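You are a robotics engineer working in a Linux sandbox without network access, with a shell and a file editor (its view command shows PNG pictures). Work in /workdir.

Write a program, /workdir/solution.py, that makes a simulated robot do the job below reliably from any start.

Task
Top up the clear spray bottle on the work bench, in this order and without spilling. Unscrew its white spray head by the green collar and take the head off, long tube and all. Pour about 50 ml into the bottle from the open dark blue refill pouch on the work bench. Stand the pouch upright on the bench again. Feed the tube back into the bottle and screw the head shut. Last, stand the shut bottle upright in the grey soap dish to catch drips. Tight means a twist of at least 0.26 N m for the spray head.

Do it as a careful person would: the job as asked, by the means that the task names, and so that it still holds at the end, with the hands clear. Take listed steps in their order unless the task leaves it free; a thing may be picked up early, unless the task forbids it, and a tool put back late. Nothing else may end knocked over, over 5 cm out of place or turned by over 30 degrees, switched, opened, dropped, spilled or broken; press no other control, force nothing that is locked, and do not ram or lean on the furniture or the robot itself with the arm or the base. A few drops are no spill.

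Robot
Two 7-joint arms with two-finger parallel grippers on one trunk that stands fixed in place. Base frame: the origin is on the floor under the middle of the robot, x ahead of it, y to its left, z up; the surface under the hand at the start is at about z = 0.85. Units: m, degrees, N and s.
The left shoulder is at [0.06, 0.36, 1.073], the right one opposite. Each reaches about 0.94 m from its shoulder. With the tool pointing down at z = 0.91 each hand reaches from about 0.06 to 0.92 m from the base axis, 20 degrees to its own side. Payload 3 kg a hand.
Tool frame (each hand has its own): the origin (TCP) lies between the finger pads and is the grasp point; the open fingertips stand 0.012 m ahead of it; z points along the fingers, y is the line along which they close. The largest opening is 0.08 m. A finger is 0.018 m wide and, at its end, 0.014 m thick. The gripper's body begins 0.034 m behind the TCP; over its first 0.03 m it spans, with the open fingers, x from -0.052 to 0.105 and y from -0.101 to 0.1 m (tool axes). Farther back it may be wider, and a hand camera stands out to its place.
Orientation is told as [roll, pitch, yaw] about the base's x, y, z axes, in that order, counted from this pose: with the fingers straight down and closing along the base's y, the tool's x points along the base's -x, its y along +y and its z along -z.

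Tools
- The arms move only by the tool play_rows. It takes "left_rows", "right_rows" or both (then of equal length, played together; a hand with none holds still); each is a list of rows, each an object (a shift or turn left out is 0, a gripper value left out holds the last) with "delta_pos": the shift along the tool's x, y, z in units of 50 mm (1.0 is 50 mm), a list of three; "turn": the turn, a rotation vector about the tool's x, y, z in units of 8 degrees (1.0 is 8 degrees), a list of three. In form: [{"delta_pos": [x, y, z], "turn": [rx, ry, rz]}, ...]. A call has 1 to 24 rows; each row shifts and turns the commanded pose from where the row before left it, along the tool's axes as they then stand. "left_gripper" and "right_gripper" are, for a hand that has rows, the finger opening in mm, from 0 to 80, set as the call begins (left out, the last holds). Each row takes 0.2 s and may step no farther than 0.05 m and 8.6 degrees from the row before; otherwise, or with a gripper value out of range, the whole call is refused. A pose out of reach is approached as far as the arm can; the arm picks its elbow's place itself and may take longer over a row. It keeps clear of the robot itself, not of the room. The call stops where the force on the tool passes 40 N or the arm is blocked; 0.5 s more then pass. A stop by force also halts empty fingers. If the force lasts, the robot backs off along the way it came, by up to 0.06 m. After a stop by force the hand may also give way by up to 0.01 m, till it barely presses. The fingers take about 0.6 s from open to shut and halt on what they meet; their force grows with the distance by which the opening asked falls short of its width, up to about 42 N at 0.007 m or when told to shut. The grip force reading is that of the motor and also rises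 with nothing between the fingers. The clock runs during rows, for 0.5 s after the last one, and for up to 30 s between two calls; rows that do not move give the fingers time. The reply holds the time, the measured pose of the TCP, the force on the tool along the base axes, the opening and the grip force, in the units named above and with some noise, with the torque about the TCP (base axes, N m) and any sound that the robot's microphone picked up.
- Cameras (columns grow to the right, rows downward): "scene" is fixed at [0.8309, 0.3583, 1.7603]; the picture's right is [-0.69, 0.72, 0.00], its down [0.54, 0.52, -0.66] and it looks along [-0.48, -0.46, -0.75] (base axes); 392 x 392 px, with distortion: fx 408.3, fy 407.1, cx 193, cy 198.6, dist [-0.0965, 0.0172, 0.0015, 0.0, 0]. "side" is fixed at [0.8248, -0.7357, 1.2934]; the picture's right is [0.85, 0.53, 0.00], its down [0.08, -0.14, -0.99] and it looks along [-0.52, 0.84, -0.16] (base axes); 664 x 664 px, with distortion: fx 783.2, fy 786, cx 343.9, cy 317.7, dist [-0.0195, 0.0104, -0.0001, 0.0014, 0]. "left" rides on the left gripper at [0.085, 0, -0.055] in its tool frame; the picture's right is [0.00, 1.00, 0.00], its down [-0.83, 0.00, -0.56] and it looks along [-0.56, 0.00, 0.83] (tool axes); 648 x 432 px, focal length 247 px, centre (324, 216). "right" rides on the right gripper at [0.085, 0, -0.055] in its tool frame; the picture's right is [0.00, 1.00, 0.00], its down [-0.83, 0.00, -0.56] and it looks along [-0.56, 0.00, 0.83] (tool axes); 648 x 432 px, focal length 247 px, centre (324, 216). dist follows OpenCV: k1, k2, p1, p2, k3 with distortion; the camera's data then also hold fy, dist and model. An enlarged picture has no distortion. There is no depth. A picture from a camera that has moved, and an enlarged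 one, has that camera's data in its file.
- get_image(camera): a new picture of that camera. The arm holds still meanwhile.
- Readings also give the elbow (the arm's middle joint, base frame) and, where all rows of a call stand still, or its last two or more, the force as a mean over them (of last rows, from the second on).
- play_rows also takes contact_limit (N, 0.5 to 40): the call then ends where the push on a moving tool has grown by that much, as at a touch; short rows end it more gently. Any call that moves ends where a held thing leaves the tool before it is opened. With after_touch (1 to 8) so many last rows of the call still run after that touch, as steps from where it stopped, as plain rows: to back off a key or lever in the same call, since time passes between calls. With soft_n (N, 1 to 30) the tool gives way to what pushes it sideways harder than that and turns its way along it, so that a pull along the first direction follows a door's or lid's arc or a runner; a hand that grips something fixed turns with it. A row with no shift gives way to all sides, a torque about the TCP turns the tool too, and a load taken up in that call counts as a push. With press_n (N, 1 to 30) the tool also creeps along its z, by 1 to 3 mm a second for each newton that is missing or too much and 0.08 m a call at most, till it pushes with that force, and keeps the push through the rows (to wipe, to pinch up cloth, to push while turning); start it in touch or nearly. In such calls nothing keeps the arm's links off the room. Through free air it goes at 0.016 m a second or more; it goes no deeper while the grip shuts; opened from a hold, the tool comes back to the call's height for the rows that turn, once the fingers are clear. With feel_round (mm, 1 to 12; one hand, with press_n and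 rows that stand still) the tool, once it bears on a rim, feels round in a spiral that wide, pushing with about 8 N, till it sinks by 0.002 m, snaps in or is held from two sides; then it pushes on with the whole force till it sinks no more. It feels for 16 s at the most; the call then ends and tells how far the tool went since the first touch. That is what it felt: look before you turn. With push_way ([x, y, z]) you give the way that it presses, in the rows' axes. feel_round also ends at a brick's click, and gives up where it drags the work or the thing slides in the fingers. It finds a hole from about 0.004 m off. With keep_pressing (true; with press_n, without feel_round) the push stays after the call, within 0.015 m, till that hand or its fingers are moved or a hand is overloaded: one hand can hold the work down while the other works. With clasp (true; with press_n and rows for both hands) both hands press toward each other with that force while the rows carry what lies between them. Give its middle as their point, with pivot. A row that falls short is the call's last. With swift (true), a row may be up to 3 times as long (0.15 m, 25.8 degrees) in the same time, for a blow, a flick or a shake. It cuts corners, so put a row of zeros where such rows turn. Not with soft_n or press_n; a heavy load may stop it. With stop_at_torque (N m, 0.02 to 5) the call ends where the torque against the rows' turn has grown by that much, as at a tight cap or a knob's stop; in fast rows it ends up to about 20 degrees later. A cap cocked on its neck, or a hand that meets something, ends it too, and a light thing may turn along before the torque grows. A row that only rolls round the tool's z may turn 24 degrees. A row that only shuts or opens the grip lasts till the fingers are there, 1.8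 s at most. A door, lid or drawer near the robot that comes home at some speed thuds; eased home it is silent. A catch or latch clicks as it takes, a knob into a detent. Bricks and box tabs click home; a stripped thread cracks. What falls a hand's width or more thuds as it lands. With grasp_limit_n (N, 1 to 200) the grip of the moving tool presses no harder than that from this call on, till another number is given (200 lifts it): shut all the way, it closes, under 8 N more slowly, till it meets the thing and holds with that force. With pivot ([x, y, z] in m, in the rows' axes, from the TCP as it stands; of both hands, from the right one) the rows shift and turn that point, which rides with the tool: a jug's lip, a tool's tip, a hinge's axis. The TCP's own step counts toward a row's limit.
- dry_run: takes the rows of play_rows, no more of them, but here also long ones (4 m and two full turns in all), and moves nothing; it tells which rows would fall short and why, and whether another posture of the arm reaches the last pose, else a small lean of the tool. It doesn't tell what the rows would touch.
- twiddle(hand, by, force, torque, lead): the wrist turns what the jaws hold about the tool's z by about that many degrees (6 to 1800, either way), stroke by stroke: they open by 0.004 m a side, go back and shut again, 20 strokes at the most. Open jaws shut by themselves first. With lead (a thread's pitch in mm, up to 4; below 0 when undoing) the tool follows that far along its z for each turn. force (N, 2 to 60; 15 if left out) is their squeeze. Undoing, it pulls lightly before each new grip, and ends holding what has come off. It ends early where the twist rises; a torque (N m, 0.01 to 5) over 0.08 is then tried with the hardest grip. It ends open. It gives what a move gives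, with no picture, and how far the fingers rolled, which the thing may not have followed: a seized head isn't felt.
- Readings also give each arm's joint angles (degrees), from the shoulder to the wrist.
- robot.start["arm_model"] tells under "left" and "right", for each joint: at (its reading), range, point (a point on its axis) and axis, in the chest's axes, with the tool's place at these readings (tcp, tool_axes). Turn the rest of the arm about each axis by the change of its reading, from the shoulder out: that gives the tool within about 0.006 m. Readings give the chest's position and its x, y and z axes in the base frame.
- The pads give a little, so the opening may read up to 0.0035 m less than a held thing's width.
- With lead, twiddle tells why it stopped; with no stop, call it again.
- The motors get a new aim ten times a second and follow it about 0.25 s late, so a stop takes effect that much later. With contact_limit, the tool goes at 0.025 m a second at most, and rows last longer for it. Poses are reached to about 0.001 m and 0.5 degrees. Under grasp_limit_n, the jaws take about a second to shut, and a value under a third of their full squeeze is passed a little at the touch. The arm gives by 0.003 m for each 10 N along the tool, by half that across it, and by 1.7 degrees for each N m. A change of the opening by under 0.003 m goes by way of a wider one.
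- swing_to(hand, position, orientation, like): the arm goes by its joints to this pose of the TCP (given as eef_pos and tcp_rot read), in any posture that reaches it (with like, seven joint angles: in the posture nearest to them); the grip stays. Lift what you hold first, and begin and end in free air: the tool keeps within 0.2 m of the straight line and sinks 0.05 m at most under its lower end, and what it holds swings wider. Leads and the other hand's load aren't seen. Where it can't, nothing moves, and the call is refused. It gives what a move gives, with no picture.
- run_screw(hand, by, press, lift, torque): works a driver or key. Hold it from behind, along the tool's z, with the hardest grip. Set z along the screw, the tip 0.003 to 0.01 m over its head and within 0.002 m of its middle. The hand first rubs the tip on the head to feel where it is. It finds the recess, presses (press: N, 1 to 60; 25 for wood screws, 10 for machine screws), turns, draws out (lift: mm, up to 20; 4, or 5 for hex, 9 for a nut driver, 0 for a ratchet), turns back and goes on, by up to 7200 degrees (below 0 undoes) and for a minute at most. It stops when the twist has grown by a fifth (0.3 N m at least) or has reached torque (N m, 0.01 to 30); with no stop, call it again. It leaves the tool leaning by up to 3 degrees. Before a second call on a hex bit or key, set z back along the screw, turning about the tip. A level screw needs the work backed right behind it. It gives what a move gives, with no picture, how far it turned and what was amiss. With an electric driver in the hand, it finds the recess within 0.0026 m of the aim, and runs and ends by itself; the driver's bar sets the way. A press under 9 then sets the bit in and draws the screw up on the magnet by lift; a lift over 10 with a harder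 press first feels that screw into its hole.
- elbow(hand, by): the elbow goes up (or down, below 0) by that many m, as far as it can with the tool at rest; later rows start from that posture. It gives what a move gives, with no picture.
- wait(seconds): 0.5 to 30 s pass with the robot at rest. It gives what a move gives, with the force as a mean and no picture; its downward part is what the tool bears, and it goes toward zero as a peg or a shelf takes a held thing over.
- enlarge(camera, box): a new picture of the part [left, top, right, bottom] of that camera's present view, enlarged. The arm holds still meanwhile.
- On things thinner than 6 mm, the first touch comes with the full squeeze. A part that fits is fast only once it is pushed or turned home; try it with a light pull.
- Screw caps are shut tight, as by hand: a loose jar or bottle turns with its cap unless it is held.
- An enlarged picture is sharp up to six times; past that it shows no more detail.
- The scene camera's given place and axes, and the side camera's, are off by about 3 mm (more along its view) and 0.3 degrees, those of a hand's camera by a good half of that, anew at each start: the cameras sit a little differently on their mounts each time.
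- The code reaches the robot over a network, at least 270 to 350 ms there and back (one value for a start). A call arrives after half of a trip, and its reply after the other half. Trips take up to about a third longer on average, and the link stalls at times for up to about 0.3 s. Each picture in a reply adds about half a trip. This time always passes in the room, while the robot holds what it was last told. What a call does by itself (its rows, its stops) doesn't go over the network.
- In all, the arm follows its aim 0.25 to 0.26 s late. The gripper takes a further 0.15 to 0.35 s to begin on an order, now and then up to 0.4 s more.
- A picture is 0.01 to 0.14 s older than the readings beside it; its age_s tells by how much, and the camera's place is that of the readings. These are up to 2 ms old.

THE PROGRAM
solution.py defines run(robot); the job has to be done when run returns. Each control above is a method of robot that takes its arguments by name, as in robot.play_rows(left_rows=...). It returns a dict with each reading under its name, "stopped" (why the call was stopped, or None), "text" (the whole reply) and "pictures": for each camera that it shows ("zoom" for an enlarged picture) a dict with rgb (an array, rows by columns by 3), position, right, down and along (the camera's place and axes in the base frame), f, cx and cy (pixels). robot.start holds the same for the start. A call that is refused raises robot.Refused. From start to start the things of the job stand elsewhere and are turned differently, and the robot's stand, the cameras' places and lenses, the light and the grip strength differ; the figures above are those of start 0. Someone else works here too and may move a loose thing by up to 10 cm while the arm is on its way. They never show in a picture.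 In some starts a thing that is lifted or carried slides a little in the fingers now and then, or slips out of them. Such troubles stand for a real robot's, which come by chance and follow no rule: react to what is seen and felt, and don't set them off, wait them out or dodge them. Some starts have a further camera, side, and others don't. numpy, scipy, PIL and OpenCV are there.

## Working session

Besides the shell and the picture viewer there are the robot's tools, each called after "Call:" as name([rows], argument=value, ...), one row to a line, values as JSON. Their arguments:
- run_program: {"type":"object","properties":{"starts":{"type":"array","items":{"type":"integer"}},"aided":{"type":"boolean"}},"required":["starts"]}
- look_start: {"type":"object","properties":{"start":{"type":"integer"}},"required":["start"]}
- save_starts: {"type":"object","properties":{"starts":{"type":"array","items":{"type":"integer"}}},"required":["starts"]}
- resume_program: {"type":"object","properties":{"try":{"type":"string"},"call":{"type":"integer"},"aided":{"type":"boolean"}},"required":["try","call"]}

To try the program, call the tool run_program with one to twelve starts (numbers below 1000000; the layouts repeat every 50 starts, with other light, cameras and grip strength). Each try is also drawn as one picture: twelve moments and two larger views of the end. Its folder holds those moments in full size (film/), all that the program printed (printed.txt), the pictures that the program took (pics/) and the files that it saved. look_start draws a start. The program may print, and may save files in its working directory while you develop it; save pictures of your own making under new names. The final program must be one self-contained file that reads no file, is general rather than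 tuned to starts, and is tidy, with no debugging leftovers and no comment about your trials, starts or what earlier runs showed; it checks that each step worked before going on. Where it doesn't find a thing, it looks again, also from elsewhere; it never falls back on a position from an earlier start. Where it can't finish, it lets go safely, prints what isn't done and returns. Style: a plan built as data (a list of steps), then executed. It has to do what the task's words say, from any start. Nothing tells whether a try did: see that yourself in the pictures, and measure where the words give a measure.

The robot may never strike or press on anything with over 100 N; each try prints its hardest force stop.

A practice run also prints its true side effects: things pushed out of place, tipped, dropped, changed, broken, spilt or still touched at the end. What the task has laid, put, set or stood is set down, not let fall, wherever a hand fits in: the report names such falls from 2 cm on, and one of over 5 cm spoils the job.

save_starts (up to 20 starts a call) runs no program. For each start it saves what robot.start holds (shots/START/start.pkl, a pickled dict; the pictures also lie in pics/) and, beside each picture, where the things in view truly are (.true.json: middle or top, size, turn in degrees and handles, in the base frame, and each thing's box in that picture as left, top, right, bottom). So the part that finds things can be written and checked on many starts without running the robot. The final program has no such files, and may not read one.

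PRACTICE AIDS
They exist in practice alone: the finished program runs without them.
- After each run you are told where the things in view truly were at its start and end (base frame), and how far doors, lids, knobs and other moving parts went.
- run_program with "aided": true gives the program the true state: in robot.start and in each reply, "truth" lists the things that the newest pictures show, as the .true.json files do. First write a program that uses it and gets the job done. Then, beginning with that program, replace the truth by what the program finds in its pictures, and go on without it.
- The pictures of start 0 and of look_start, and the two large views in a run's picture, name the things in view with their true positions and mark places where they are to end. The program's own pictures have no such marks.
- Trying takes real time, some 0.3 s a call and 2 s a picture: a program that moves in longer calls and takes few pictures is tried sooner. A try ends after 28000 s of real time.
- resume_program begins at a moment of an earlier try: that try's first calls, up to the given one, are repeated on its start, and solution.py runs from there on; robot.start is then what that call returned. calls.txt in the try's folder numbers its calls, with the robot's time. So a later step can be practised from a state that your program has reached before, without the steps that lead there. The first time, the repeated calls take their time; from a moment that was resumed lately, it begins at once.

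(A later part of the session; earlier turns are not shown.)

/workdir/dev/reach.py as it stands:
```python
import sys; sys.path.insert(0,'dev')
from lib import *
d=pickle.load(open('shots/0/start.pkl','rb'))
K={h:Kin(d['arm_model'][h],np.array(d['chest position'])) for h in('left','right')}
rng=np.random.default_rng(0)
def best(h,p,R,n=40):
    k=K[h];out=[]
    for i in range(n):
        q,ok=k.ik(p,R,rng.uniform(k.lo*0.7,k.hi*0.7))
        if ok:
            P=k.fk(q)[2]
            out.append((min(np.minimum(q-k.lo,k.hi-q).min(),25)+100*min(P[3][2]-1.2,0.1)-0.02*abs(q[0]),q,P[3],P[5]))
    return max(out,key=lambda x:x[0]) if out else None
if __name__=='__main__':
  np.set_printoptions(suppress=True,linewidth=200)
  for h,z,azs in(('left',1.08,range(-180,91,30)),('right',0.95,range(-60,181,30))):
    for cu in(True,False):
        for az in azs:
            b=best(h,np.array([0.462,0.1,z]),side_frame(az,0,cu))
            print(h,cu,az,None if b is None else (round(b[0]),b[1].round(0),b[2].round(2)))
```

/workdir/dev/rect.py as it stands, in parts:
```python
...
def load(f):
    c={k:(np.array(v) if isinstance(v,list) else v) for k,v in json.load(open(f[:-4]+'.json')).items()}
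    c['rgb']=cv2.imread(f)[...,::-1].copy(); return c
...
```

```bash
cd /workdir; cat dev/mont.py dev/rect.py dev/summ.py; cat dev/reach2.py; ls runs; cat solution.py | tail -n 80
```

```text
import sys,cv2,numpy as np
def mont(files,out,cols,scale=1.0):
    ims=[cv2.imread(f) if isinstance(f,str) else f for f in files]
    ims=[cv2.resize(i,None,fx=scale,fy=scale,interpolation=cv2.INTER_AREA if scale<1 else cv2.INTER_CUBIC) for i in ims]
    h=max(i.shape[0] for i in ims); w=max(i.shape[1] for i in ims)
    rows=(len(ims)+cols-1)//cols
    M=np.zeros((rows*h,cols*w,3),np.uint8)
    for k,i in enumerate(ims):
        M[k//cols*h:k//cols*h+i.shape[0],k%cols*w:k%cols*w+i.shape[1]]=i
        if isinstance(files[k],str): cv2.putText(M,files[k][-28:],(k%cols*w+3,k//cols*h+12),0,0.4,(0,255,255),1)
    cv2.imwrite(out,M)
if __name__=='__main__':
    mont(sys.argv[4:],sys.argv[1],int(sys.argv[2]),float(sys.argv[3]))
import sys,json; sys.path.insert(0,'/workdir/dev')
from lib import *
from mont import mont
def load(f):
    c={k:(np.array(v) if isinstance(v,list) else v) for k,v in json.load(open(f[:-4]+'.json')).items()}
    c['rgb']=cv2.imread(f)[...,::-1].copy(); return c
def rect(c,o,u,v,ur,vr,res,grid=0.01):
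    U,V=np.meshgrid(np.arange(ur[0],ur[1],res),np.arange(vr[1],vr[0],-res))
    px=project(c,np.array(o)+U[...,None]*np.array(u)+V[...,None]*np.array(v)).astype(np.float32)
    im=cv2.remap(c['rgb'][...,::-1].copy(),px[...,0],px[...,1],cv2.INTER_CUBIC)
    if grid:
        ov=im.copy()
        for g in np.arange(np.ceil(ur[0]/grid),ur[1]/grid):
            x=int(round((g*grid-ur[0])/res)); cv2.line(ov,(x,0),(x,9999),(0,255,255),1); 
        for g in np.arange(np.ceil(vr[0]/grid),vr[1]/grid):
            y=int(round((vr[1]-g*grid)/res)); cv2.line(ov,(0,y),(9999,y),(0,255,255),1)
        im=cv2.addWeighted(im,0.75,ov,0.25,0)
        for g in np.arange(np.ceil(ur[0]/grid),ur[1]/grid): cv2.putText(im,'%d'%round(g*grid*1000),(int((g*grid-ur[0])/res)-8,10),0,0.35,(0,0,255),1)
        for g in np.arange(np.ceil(vr[0]/grid),vr[1]/grid): cv2.putText(im,'%d'%round(g*grid*1000),(0,int((vr[1]-g*grid)/res)+3),0,0.35,(0,0,255),1)
    return im
import json,glob,sys,pickle,os
def truth(s):
    T={}
    for f in glob.glob(f'shots/{s}/pics/*.true.json'):
        for t in json.load(open(f))['things']: T[t['name']]=t
    return T
if __name__=='__main__':
  for s in sorted(int(x) for x in os.listdir('shots')):
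    T=truth(s)
    d=pickle.load(open(f'shots/{s}/start.pkl','rb'))
    g=lambda n:(T[n].get('centre',T[n].get('top'))[:2],T[n]['yaw']) if n in T else None
    print(s,'side' in d['pictures'],'B',g('spray bottle'),'H',T['spray head']['yaw'],'P',g('open refill pouch'),'D',g('soap dish'),T['bench top']['top'],d['pictures']['scene']['position'].round(2))
import sys; sys.path.insert(0,'dev')
from reach import *
np.set_printoptions(suppress=True,linewidth=200)
def rng_(h,W,z,back):
    s=-1 if h=='left' else 1; k=K[h]; out=[]
    q0,ok=k.ik(np.r_[W,z]-back*hd(s*100),side_frame(s*100),[5,5,0,140,85,92,36],m=8)
    for d in(-5,5):
        q=q0;a=100
        while 0<a<180:
            q1,ok=k.ik(np.r_[W,z]-back*hd(s*(a+d)),side_frame(s*(a+d)),q,m=8)
            if not ok or np.abs(q1-q).max()>15: break
            q=q1;a+=d
        out.append(a)
    return out
for W in [(0.42,0),(0.46,0),(0.5,0),(0.55,0),(0.63,0),(0.46,0.1),(0.5,0.1),(0.55,0.1),(0.63,.1),(0.36,0.15),(0.38,0.21),(0.44,0.36),(0.72,0.0),(0.84,0.1)]:
    print(W,[(h,rng_(h,W,1.08,0),rng_(h,W,1.08,0.08),rng_(h,W,0.96,0.02),rng_(h,W,0.96,0.08)) for h in K])
003_start0
004_start0
005_start34
006_start34
007_start34
008_start34
009_start34
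010_start34
011_start30
012_start34
013_start34
            p,R=b.pose(cam); c=dict(position=p+R@[0.085,0,-0.055],right=R[:,1],down=R@[-0.828,0,-0.561],along=R@[-0.561,0,0.828],f=247.3,cx=324,cy=216,rgb=np.zeros((432,648,3)))
        else: c=b.call('get_image',camera=cam)['pictures'][cam]
    u=project(c,P); r=half*c['f']/((P-c['position'])@c['along']); H,W=c['rgb'].shape[:2]
    box=[int(max(0,u[0]-r)),int(max(0,u[1]-r)),int(min(W,u[0]+r)),int(min(H,u[1]+r))]
    try: return b.call('enlarge',camera=cam,box=box)
    except b.r.Refused as e: print('zoom refused',box,e)
def jmove(b,h,p,R,like,**k):
    K=Kin(AM[h],np.array([0,0,1.073]))
    q1,ok=K.ik(p,R,like); q0=b.q(h); print('jmove',h,ok,q1.round(0))
    n=int(np.abs(q1-q0).max()/8)+1
    way=[K.fk(q0+(q1-q0)*t)[:2] for t in np.linspace(0,1,n+1)[1:-1]]+[(p,R)]
    return b.path(h,way,step=0.045,turn=8,**k)
def tr(b,names=('spray bottle','spray head')):
    T=things(b.last)
    print('    ',' | '.join(f"{n[-6:]} {T[n]['centre']} yaw {T[n].get('yaw')} tilt {T[n].get('tilt')} {T[n].get('foot_top_z')}" for n in names if n in T))
AM={'left': {'at': [13.89, -17.06, 9.24, 96.26, 2.75, 100.57, 23.24], 'range': [[-164.0, 164.0], [-99.0, 99.0], [-164.0, 164.0], [6.0, 174.0], [-164.0, 164.0], [-33.0, 179.0], [-209.0, 119.0]], 'point': [[0.06, 0.36, 0.0], [0.06, 0.36, 0.0], [-0.03, 0.3823, 0.3021], [0.0424, 0.3507, 0.326], [0.3737, 0.2041, 0.4775], [0.3737, 0.2041, 0.4775], [0.4546, 0.1694, 0.3705]], 'axis': [[0.0, 0.0, -1.0], [0.24, 0.9708, 0.0], [0.2849, -0.0704, -0.956], [0.386, 0.9213, 0.0471], [-0.9032, 0.3878, -0.1837], [0.3946, 0.9189, -0.0001], [-0.0001, 0.0001, 1.0]], 'slides': [False, False, False, False, False, False, False], 'tcp': [0.4546, 0.1694, 0.2705], 'tool_axes': [[-1.0, 0.0, -0.0001], [0.0, 1.0, -0.0001], [0.0001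, -0.0001, -1.0]]}, 'right': {'at': [11.21, -17.49, 8.71, 90.07, 2.73, 107.21, 20.33], 'range': [[-164.0, 164.0], [-99.0, 99.0], [-164.0, 164.0], [6.0, 174.0], [-164.0, 164.0], [-33.0, 179.0], [-209.0, 119.0]], 'point': [[0.06, -0.36, 0.0], [0.06, -0.36, 0.0], [-0.0332, -0.3785, 0.3014], [0.0407, -0.3511, 0.3259], [0.3604, -0.2284, 0.5183], [0.3604, -0.2284, 0.5183], [0.4429, -0.1979, 0.4113]], 'axis': [[0.0, 0.0, 1.0], [-0.1944, 0.9809, 0.0], [-0.2948, -0.0584, 0.9538], [-0.3338, 0.9416, -0.0455], [0.8957, 0.3318, 0.296], [-0.3474, 0.9377, 0.0], [0.0, 0.0, -1.0]], 'slides': [False, False, False, False, False, False, False], 'tcp': [0.4429, -0.1979, 0.3113], 'tool_axes': [[-1.0, -0.0001, 0.0], [-0.0001, 1.0, 0.0], [0.0, 0.0, -1.0]]}}
def both(b,poses,**k):
    rows={}
    for h,way in poses.items():
        rr=b.rows(h,way,step=0.05,turn=8.5); rows[h+'_rows']=[x[0] for x in rr]; b.cmd[h]=rr[-1][1]
    r=b.call('play_rows',**rows,**k)
    if r['stopped']:
        print('STOP',r['stopped'][:200])
        for h in poses: b.cmd[h]=b.pose(h)
    return r
def resume(robot):
    b=Bot.__new__(Bot); b.r=robot; b.call('wait',seconds=0.5); b.cmd={h:b.pose(h) for h in('left','right')}; return b
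def extra(r):
    return {k:v for k,v in r.items() if not k.startswith(('left','right','chest','text','truth','pictures','time')) and v is not None}
Rz=lambda a: rot(UP,a)@R0
SG={'left':-1,'right':1}
def run(robot):
    b=resume(robot); PN=['open refill pouch']
    W=np.array([0.481,0.054,0.85]); Q=np.array([0.42,-0.389,0.85]); az=75
    col=lambda X,a,back=0,dz=0:(X+UP*(0.229+dz)-hd(a)*back,side_frame(a))
    body=lambda X,a,back=0:(X+UP*0.11-hd(a)*(back+0.018),side_frame(a))
    G=Q-hd(az)*0.043+UP*0.232
    b.move('right',b.cmd['right'][0]+[0,-0.08,0.02]); b.move('right',G+UP*0.04+hd(az)*0.1,side_frame(az,2),turn=4); b.move('right',G+UP*0.02); tr(b,PN)
    b.move('right',G-UP*0.01,step=0.002,contact_limit=2); b.show('right'); b.grip('right',30); b.move('right',G-hd(az)*0.06); tr(b,PN)
    b.move('right',G-hd(az)*0.06+UP*0.14)
    b.move('left',W+[-0.035,0.25,0.479]); b.move('left',*col(W,-60,0,0.245)); tr(b)
    b.move('right',*col(W,90,0.06,0.14)); b.move('right',*col(W,90,0.06,0.02))
    for a in (95,55):
        b.move('right',*col(W,a,0.06,0.02)); zoom(b,'right',W+UP*0.26,0.05)
    b.move('left',*col(W-hd(-19)*0.006,-60,0,0.245)); b.move('left',*col(W-hd(-19)*0.006,-60,0,0.20),step=0.005); tr(b)
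    b.move('left',*col(W,-60,0,0.05),step=0.012); tr(b); zoom(b,'right',W+UP*0.26,0.05)
    b.move('right',*col(W,90,0.07,0.0));b.move('right',*body(W,90,0.06),grip=80); b.move('right',*body(W,90),step=0.012); b.grip('right',0,5,grasp_limit_n=35)
    def arc(f,h,a0,a1,*a):
        b.path(h,[f(W,x,*a) for x in np.linspace(a0,a1,int(abs(a1-a0)/6)+2)])
    arc(body,'right',90,60)
    b.move('left',*col(W,-60,0,-0.005),step=0.002,contact_limit=3); b.show('left'); tr(b)
    rel=461
    def stroke(t,a0,a1,th0,th1,**k):
        nonlocal rel
        h='left' if t=='right' else 'right'; d=(a1-a0)-(th1-th0); n=int(max(abs(a1-a0),abs(th1-th0))/5)+1
        S=np.linspace(0,1,n+1)[1:]
        r=both(b,{t:[col(W,a0+s*(a1-a0),0,(rel+s*d)/360*0.0032-0.0005) for s in S],h:[body(W,SG[h]*90+th0+s*(th1-th0)) for s in S]},**k)
        rel+=d; L=b.last; T=things(L); H=T['spray head']; print(rel,L[t+'_wrist_force'],L[t+'_torque'],L[h+'_torque'],H['yaw'],T['spray bottle']['yaw'],H['foot_top_z'][1],H['tilt'],extra(r)); return L[t+'_torque'][2]
    dz=lambda:rel/360*0.0032
    def back(t,a0,a1):
        b.grip(t,46,3); arc(col,t,a0,a1,0.012,dz()); b.move(t,*col(W,a1,0,dz()),step=0.005); b.grip(t,0,5,grasp_limit_n=200)
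    def swap(t,a0,th0,th1,a1):
        h='left' if t=='right' else 'right'
        b.grip(t,46,3); b.move(t,*col(W,a0,0.078))
        arc(body,h,SG[h]*90+th0,SG[h]*90+th1)
        a=SG[t]*90+th1
        arc(col,t,a0,a,0.078); b.move(t,*body(W,a,0.06),grip=80); b.move(t,*body(W,a),step=0.012)
        b.grip(h,80,4);b.grip(t,0,5,grasp_limit_n=35)
        a=SG[h]*90+th1
        b.path(h,[body(W,a,0.06),col(W,a,0.078)]); arc(col,h,a,a1,0.078); b.call('get_image',camera=h)
        b.move(h,*col(W,a1,0,dz()),step=0.012,grip=46); b.grip(h,0,5,grasp_limit_n=200)
    stroke('left',-60,-75,-30,-25); stroke('left',-75,-100,-25,-15); stroke('left',-100,-135,-15,0)
    b.move('left',*col(W,-135,0,dz()+0.003),step=0.002); r=b.call('wait',seconds=0.5); print('pull',r['left_mean force']); b.move('left',*col(W,-135,0,dz()))
    back('left',-135,-60); stroke('left',-60,-135,0,0)
    swap('left',-135,0,-20,135); stroke('right',135,65,-20,20)
    b.grip('right',46,3); arc(body,'left',-70,-80); back('right',65,135); stroke('right',135,65,10,20)
    swap('right',65,20,-20,-65); stroke('left',-65,-105,-20,0); a=-105
    for i in range(14):
        t=stroke('left',a,a-3,0,0); a-=3
        if t>0.6: break
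```

```bash
cd /workdir; ls start0/pics runs/004_start0/pics runs/009_start34/pics runs/012_start34/pics runs/013_start34/pics | head -150; python3 dev/mont.py tmp/m.png 2 1 start0/pics/000_scene.png start0/pics/000_side.png start0/pics/000_left.png start0/pics/000_right.png
```

```text
runs/004_start0/pics:
000_left.json
000_left.png
000_right.json
000_right.png
000_scene.json
000_scene.png
000_side.json
000_side.png
004_zoom.json
004_zoom.png
005_zoom.json
005_zoom.png
007_zoom.json
007_zoom.png
009_zoom.json
009_zoom.png
011_zoom.json
011_zoom.png
017_zoom.json
017_zoom.png
018_zoom.json
018_zoom.png

runs/009_start34/pics:
000_left.json
000_left.png
000_right.json
000_right.png
000_scene.json
000_scene.png
000_side.json
000_side.png
047_right.json
047_right.png
075_left.json
075_left.png
120_left.json
120_left.png

runs/012_start34/pics:
122_left.json
122_left.png
131_right.json
131_right.png
137_left.json
137_left.png
142_right.json
142_right.png
149_zoom.json
149_zoom.png
150_zoom.json
150_zoom.png
151_zoom.json
151_zoom.png
157_zoom.json
157_zoom.png
158_zoom.json
158_zoom.png
159_zoom.json
159_zoom.png
166_zoom.json
166_zoom.png
167_zoom.json
167_zoom.png
168_zoom.json
168_zoom.png
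175_zoom.json
175_zoom.png
176_zoom.json
176_zoom.png
177_zoom.json
177_zoom.png
183_zoom.json
183_zoom.png
184_zoom.json
184_zoom.png
185_zoom.json
185_zoom.png
192_zoom.json
192_zoom.png
193_zoom.json
193_zoom.png
194_zoom.json
194_zoom.png
200_zoom.json
200_zoom.png
201_zoom.json
201_zoom.png
202_zoom.json
202_zoom.png
209_zoom.json
209_zoom.png
210_zoom.json
210_zoom.png
211_zoom.json
211_zoom.png
217_zoom.json
217_zoom.png
218_zoom.json
218_zoom.png
220_zoom.json
220_zoom.png
226_zoom.json
226_zoom.png
227_zoom.json
227_zoom.png
228_zoom.json
228_zoom.png
235_zoom.json
235_zoom.png
236_zoom.json
236_zoom.png
237_zoom.json
237_zoom.png
243_zoom.json
243_zoom.png
244_zoom.json
244_zoom.png
245_zoom.json
245_zoom.png
248_zoom.json
248_zoom.png

runs/013_start34/pics:
292_zoom.json
292_zoom.png
294_zoom.json
294_zoom.png
299_zoom.json
299_zoom.png
329_right.json
329_right.png
352_left.json
352_left.png

start0/pics:
000_left.json
000_left.png
000_right.json
000_right.png
000_scene.json
000_scene.png
000_side.json
000_side.png
```

View /workdir/tmp/m.png

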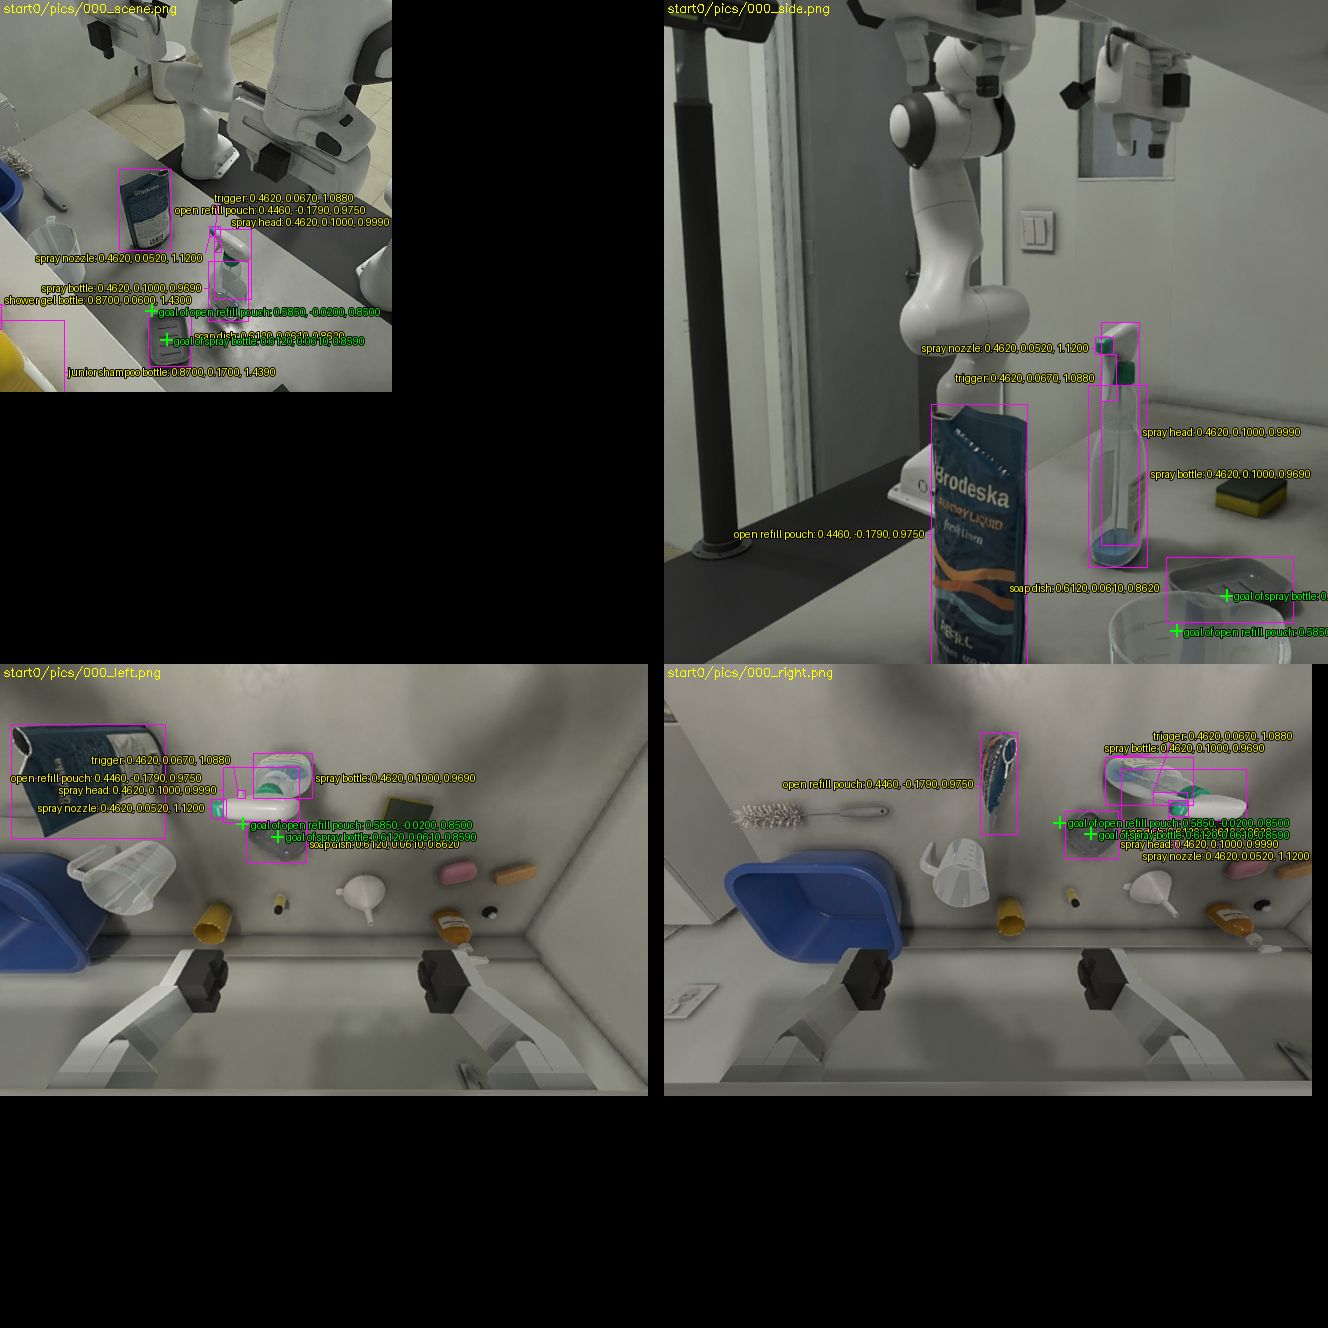

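```bash
cd /workdir; python3 dev/mont.py tmp/m.png 3 0.8 runs/009_start34/pics/047_right.png runs/009_start34/pics/075_left.png runs/009_start34/pics/120_left.png runs/013_start34/pics/292_zoom.png runs/013_start34/pics/294_zoom.png runs/013_start34/pics/299_zoom.png runs/012_start34/pics/131_right.png runs/012_start34/pics/137_left.png runs/012_start34/pics/142_right.png runs/012_start34/pics/217_zoom.png runs/012_start34/pics/218_zoom.png runs/012_start34/pics/220_zoom.png; python3 dev/summ.py
```

```text
0 True B ([0.462, 0.1], -90.0) H -90.0 P ([0.446, -0.179], 166.0) D ([0.612, 0.061], 53.0) [0.585, -0.02, 0.85] [0.83 0.36 1.76]
1 True B ([0.523, 0.05], -90.0) H -90.0 P ([0.376, -0.17], 22.0) D ([0.646, 0.082], 12.0) [0.635, -0.07, 0.85] [ 0.74 -0.53  1.77]
2 True B ([0.48, 0.004], -90.0) H -90.0 P ([0.434, -0.334], -132.0) D ([0.694, -0.021], 116.0) [0.635, -0.07, 0.85] [ 0.08 -0.63  1.7 ]
3 True B ([0.469, 0.1], -90.0) H -90.0 P ([0.331, -0.214], -12.0) D ([0.605, 0.069], -37.0) [0.585, -0.02, 0.85] [0.82 0.38 1.77]
4 True B ([0.43, 0.063], -90.0) H -90.0 P ([0.283, -0.067], 148.0) D ([0.621, -0.029], -99.0) [0.585, -0.02, 0.85] [ 0.27 -0.75  1.62]
5 True B ([0.366, 0.15], -90.0) H -90.0 P ([0.493, 0.053], 178.0) D ([0.564, 0.212], -82.0) [0.585, 0.03, 0.85] [0.01 0.56 1.74]
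6 True B ([0.43, 0.11], -90.0) H -90.0 P ([0.349, -0.292], 41.0) D ([0.518, -0.037], 1.0) [0.585, -0.07, 0.85] [0.81 0.12 1.83]
7 True B ([0.48, 0.153], -90.0) H -90.0 P ([0.689, 0.02], 163.0) D ([0.623, 0.217], 97.0) [0.635, -0.02, 0.85] [ 0.46 -0.56  1.54]
8 True B ([0.482, 0.1], -90.0) H -90.0 P ([0.481, -0.248], 60.0) D ([0.633, 0.219], -146.0) [0.685, -0.02, 0.85] [0.08 0.35 1.84]
9 True B ([0.409, 0.15], -90.0) H -90.0 P ([0.345, -0.146], 81.0) D ([0.51, 0.009], 86.0) [0.635, 0.03, 0.85] [ 0.82 -0.28  1.77]
10 True B ([0.469, 0.05], -90.0) H -90.0 P ([0.453, -0.098], 37.0) D ([0.705, -0.073], 5.0) [0.585, -0.07, 0.85] [ 0.78 -0.45  1.83]
11 True B ([0.48, 0.073], -90.0) H -90.0 P ([0.441, -0.079], -149.0) D ([0.478, 0.276], -3.0) [0.635, 0.03, 0.85] [0.88 0.37 1.75]
12 True B ([0.368, 0.1], -90.0) H -90.0 P ([0.41, -0.22], -94.0) D ([0.437, -0.025], -8.0) [0.585, -0.02, 0.85] [ 0.78 -0.63  1.54]
13 True B ([0.43, 0.086], -90.0) H -90.0 P ([0.358, -0.127], -78.0) D ([0.597, 0.266], -109.0) [0.585, 0.03, 0.85] [ 0.79 -0.43  1.72]
14 True B ([0.48, 0.057], -90.0) H -90.0 P ([0.466, -0.166], -57.0) D ([0.702, -0.075], 48.0) [0.635, -0.02, 0.85] [0.72 0.59 1.67]
15 True B ([0.48, 0.139], -90.0) H -90.0 P ([0.508, -0.179], -46.0) D ([0.655, 0.105], -13.0) [0.635, -0.02, 0.85] [0.9  0.47 1.69]
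16 True B ([0.626, -0.05], -90.0) H -90.0 P ([0.578, -0.176], 163.0) D ([0.669, 0.145], -8.0) [0.835, -0.17, 0.85] [ 0.09 -0.87  1.75]
17 True B ([0.478, 0.1], -90.0) H -90.0 P ([0.43, -0.086], -141.0) D ([0.702, 0.074], -1.0) [0.585, -0.02, 0.85] [ 0.53 -0.62  1.68]
18 True B ([0.43, 0.061], -90.0) H -90.0 P ([0.364, -0.114], 14.0) D ([0.844, 0.099], 176.0) [0.585, -0.02, 0.85] [ 0.56 -0.81  1.59]
19 True B ([0.48, 0.159], -90.0) H -90.0 P ([0.515, -0.19], 39.0) D ([0.72, 0.158], 79.0) [0.635, -0.02, 0.85] [ 0.9  -0.49  1.74]
20 True B ([0.486, 0.1], -90.0) H -90.0 P ([0.6, -0.08], 63.0) D ([0.695, 0.1], 168.0) [0.585, -0.02, 0.85] [ 0.11 -0.55  1.55]
21 True B ([0.411, 0.05], -90.0) H -90.0 P ([0.349, -0.122], -66.0) D ([0.529, 0.142], 128.0) [0.635, -0.07, 0.85] [0.89 0.18 1.75]
22 True B ([0.491, 0.05], -90.0) H -90.0 P ([0.368, -0.102], -58.0) D ([0.651, -0.033], -19.0) [0.585, -0.07, 0.85] [0.83 0.38 1.78]
23 True B ([0.63, 0.145], -90.0) H -90.0 P ([0.609, -0.297], -91.0) D ([0.722, 0.058], -95.0) [0.785, 0.08, 0.85] [ 1.01 -0.41  1.8 ]
24 True B ([0.371, 0.1], -90.0) H -90.0 P ([0.308, -0.294], 47.0) D ([0.58, 0.011], -26.0) [0.585, -0.02, 0.85] [ 0.8  -0.71  1.56]
25 True B ([0.359, 0.05], -90.0) H -90.0 P ([0.521, -0.036], -55.0) D ([0.377, 0.211], -41.0) [0.585, -0.07, 0.85] [0.8  0.21 1.81]
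26 True B ([0.48, 0.098], -90.0) H -90.0 P ([0.376, -0.353], -174.0) D ([0.514, 0.239], -142.0) [0.635, 0.03, 0.85] [-0.08  0.66  2.08]
27 True B ([0.48, 0.13], -90.0) H -90.0 P ([0.503, -0.058], 95.0) D ([0.713, 0.021], -2.0) [0.635, -0.02, 0.85] [-0.16  0.73  1.86]
28 True B ([0.43, 0.04], -90.0) H -90.0 P ([0.365, -0.119], 141.0) D ([0.568, 0.041], 54.0) [0.585, -0.02, 0.85] [0.84 0.31 1.76]
29 True B ([0.48, 0.019], -90.0) H -90.0 P ([0.431, -0.205], -49.0) D ([0.656, -0.088], 124.0) [0.635, -0.02, 0.85] [0.87 0.45 1.63]
30 True B ([0.436, 0.05], -90.0) H -90.0 P ([0.417, -0.322], 80.0) D ([0.662, 0.011], 171.0) [0.635, -0.07, 0.85] [ 0.87 -1.05  1.81]
31 True B ([0.399, 0.15], -90.0) H -90.0 P ([0.397, -0.079], -2.0) D ([0.626, 0.157], 100.0) [0.585, 0.03, 0.85] [0.82 0.46 1.8 ]
32 True B ([0.43, 0.009], -90.0) H -90.0 P ([0.467, -0.201], 51.0) D ([0.556, 0.214], 68.0) [0.585, -0.02, 0.85] [0.09 0.66 1.61]
33 True B ([0.48, 0.025], -90.0) H -90.0 P ([0.415, -0.126], 101.0) D ([0.72, 0.03], -74.0) [0.635, -0.02, 0.85] [0.9  0.54 1.68]
34 True B ([0.43, 0.159], -90.0) H -90.0 P ([0.465, -0.258], 2.0) D ([0.641, 0.149], -177.0) [0.585, -0.02, 0.85] [0.8  0.32 1.84]
35 True B ([0.371, 0.05], -90.0) H -90.0 P ([0.303, -0.145], 29.0) D ([0.567, -0.028], 153.0) [0.585, -0.07, 0.85] [ 0.79 -0.41  1.77]
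36 True B ([0.43, 0.094], -90.0) H -90.0 P ([0.294, -0.131], 37.0) D ([0.536, 0.039], 89.0) [0.585, -0.07, 0.85] [0.83 0.19 1.79]
37 True B ([0.36, 0.1], -90.0) H -90.0 P ([0.531, 0.011], 41.0) D ([0.437, 0.359], -36.0) [0.585, -0.02, 0.85] [ 0.62 -0.49  1.55]
38 True B ([0.43, 0.148], -90.0) H -90.0 P ([0.488, -0.044], 167.0) D ([0.554, 0.169], 3.0) [0.585, -0.02, 0.85] [0.78 0.55 1.7 ]
39 True B ([0.43, -0.042], -90.0) H -90.0 P ([0.27, -0.221], -35.0) D ([0.625, -0.122], 18.0) [0.585, -0.07, 0.85] [0.8  0.29 1.8 ]
```

View /workdir/tmp/m.png

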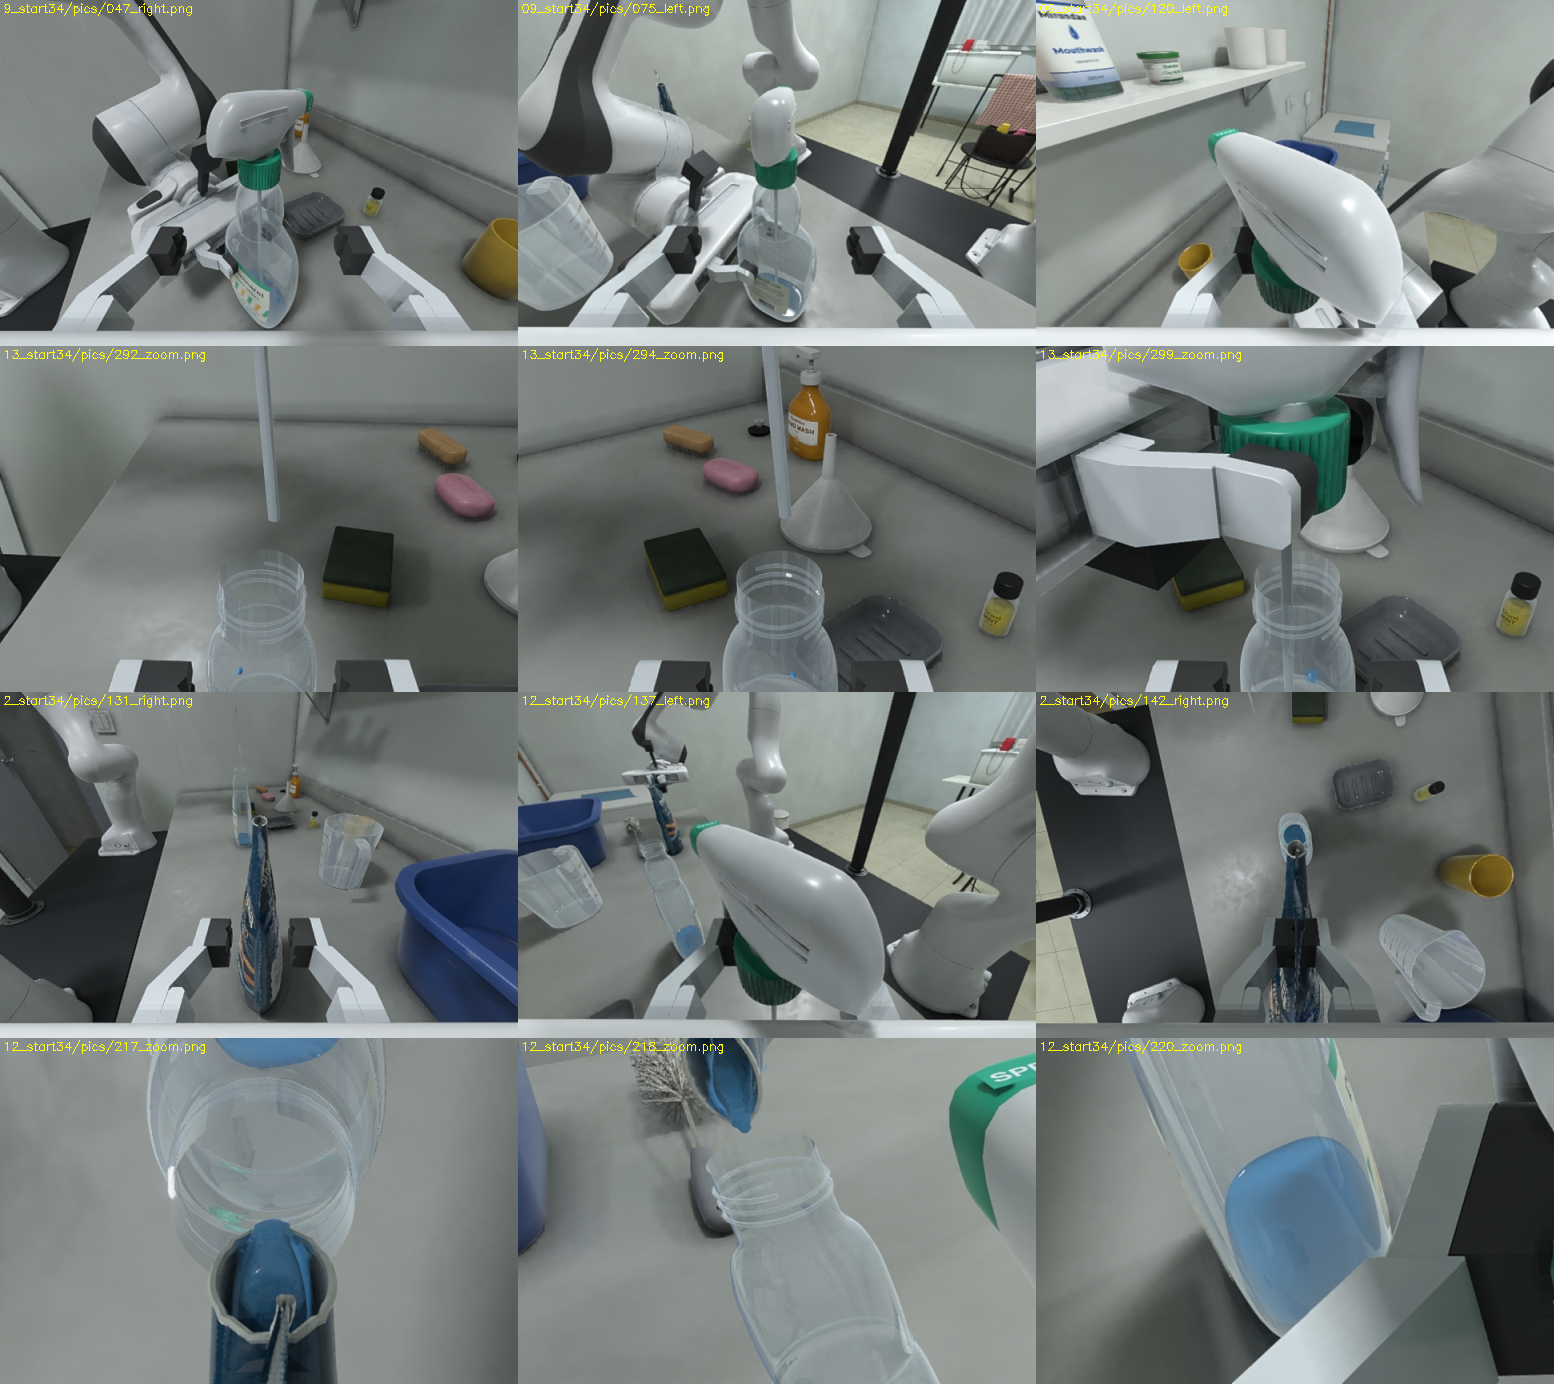

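```bash
cd /workdir; ls shots/3/pics; python3 dev/mont.py tmp/m.png 4 0.6 $(for s in 1 2 5 7 9 12 16 18 20 23 25 28 31 33 37 39; do ls shots/$s/pics/*left.png; done); python3 -c "
import pickle,numpy as np
for s in range(0,40,5):
    d=pickle.load(open(f'shots/{s}/start.pkl','rb')); print(s,d['left_eef_pos'],d['left_tcp_rot'],d['right_eef_pos'],d['right_tcp_rot'],d['chest position'],d['left_width'])
print({k:(v if k!='rgb' else 0) for k,v in d['pictures']['left'].items()})
"; cat shots/0/pics/*left.true.json | head -c 900
```

```text
000_left.json
000_left.png
000_left.true.json
000_right.json
000_right.png
000_right.true.json
000_scene.json
000_scene.png
000_scene.true.json
000_side.json
000_side.png
000_side.true.json
0 [0.4545, 0.1695, 1.3434] [0.0, 0.0, 0.0] [0.4429, -0.1978, 1.3844] [0.0, 0.0, 0.0] [0.0, 0.0001, 1.0731] 0.08
5 [0.3898, 0.2891, 1.4141] [0.0, 0.0, 0.0] [0.3321, -0.0507, 1.4075] [0.0, 0.0, 0.0] [-0.0002, 0.0002, 1.0728] 0.08
10 [0.4475, 0.1878, 1.3483] [0.0, 0.0, 0.0] [0.4868, -0.222, 1.3992] [0.0, -0.1, 0.0] [0.0001, 0.0001, 1.073] 0.08
15 [0.4667, 0.2768, 1.4201] [0.0, 0.0, 0.0] [0.4547, -0.169, 1.3832] [0.0, 0.0, 0.0] [-0.0, 0.0, 1.0731] 0.0802
20 [0.4826, 0.3002, 1.3713] [0.0, 0.0, 0.0] [0.4631, -0.145, 1.3567] [0.0, 0.0, 0.0] [-0.0002, -0.0001, 1.073] 0.0797
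25 [0.5512, 0.3237, 1.3353] [0.0, 0.0, 0.0] [0.4705, -0.1181, 1.3487] [0.0, 0.0, 0.0] [-0.0, 0.0002, 1.0729] 0.0801
30 [0.3884, 0.1326, 1.4046] [0.0, 0.0, 0.0] [0.5342, -0.2159, 1.341] [0.0, 0.0, 0.0] [-0.0, -0.0001, 1.073] 0.0798
35 [0.5266, 0.2367, 1.3296] [0.0, 0.0, 0.0] [0.4441, -0.195, 1.4071] [0.0, 0.0, 0.0] [0.0, -0.0, 1.073] 0.0798
{'position': array([0.4419, 0.2362, 1.3841]), 'right': array([ 9.e-04,  1.e+00, -1.e-04]), 'down': array([ 8.262e-01, -7.000e-04,  5.633e-01]), 'along': array([ 5.633e-01, -7.000e-04, -8.262e-01]), 'f': 247.3, 'cx': 324.0, 'cy': 216.0, 'age_s': 0.037, 'rgb': 0}
{"time_s": 0.0, "things": [{"name": "spray bottle", "centre": [0.462, 0.1, 0.969], "size": [0.095, 0.053, 0.238], "yaw": -90.0, "tilt": 0, "foot_top_z": [0.85, 1.088], "box": [253, 89, 312, 134]}, {"name": "open refill pouch", "centre": [0.446, -0.179, 0.975], "size": [0.126, 0.056, 0.251], "yaw": 166.0, "tilt": 0, "foot_top_z": [0.85, 1.101], "box": [11, 60, 165, 174]}, {"name": "bench top", "top": [0.585, -0.02, 0.85], "size": [1.54, 0.69], "yaw": -90.0}, {"name": "soap dish", "centre": [0.612, 0.061, 0.862], "size": [0.125, 0.09, 0.024], "yaw": 53.0, "tilt": 0, "foot_top_z": [0.85, 0.874], "box": [247, 157, 306, 198]}, {"name": "spray head", "centre": [0.462, 0.1, 0.999], "size": [0.081, 0.034, 0.275], "yaw": -90.0, "tilt": 0, "foot_top_z": [0.862, 1.137], "box": [223, 103, 299, 158]}, {"name": "spray nozzle", "centre": [0.462, 0.052, 1.12], "handles": [[0.462, 0.051, 1.12]], "moves":
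```

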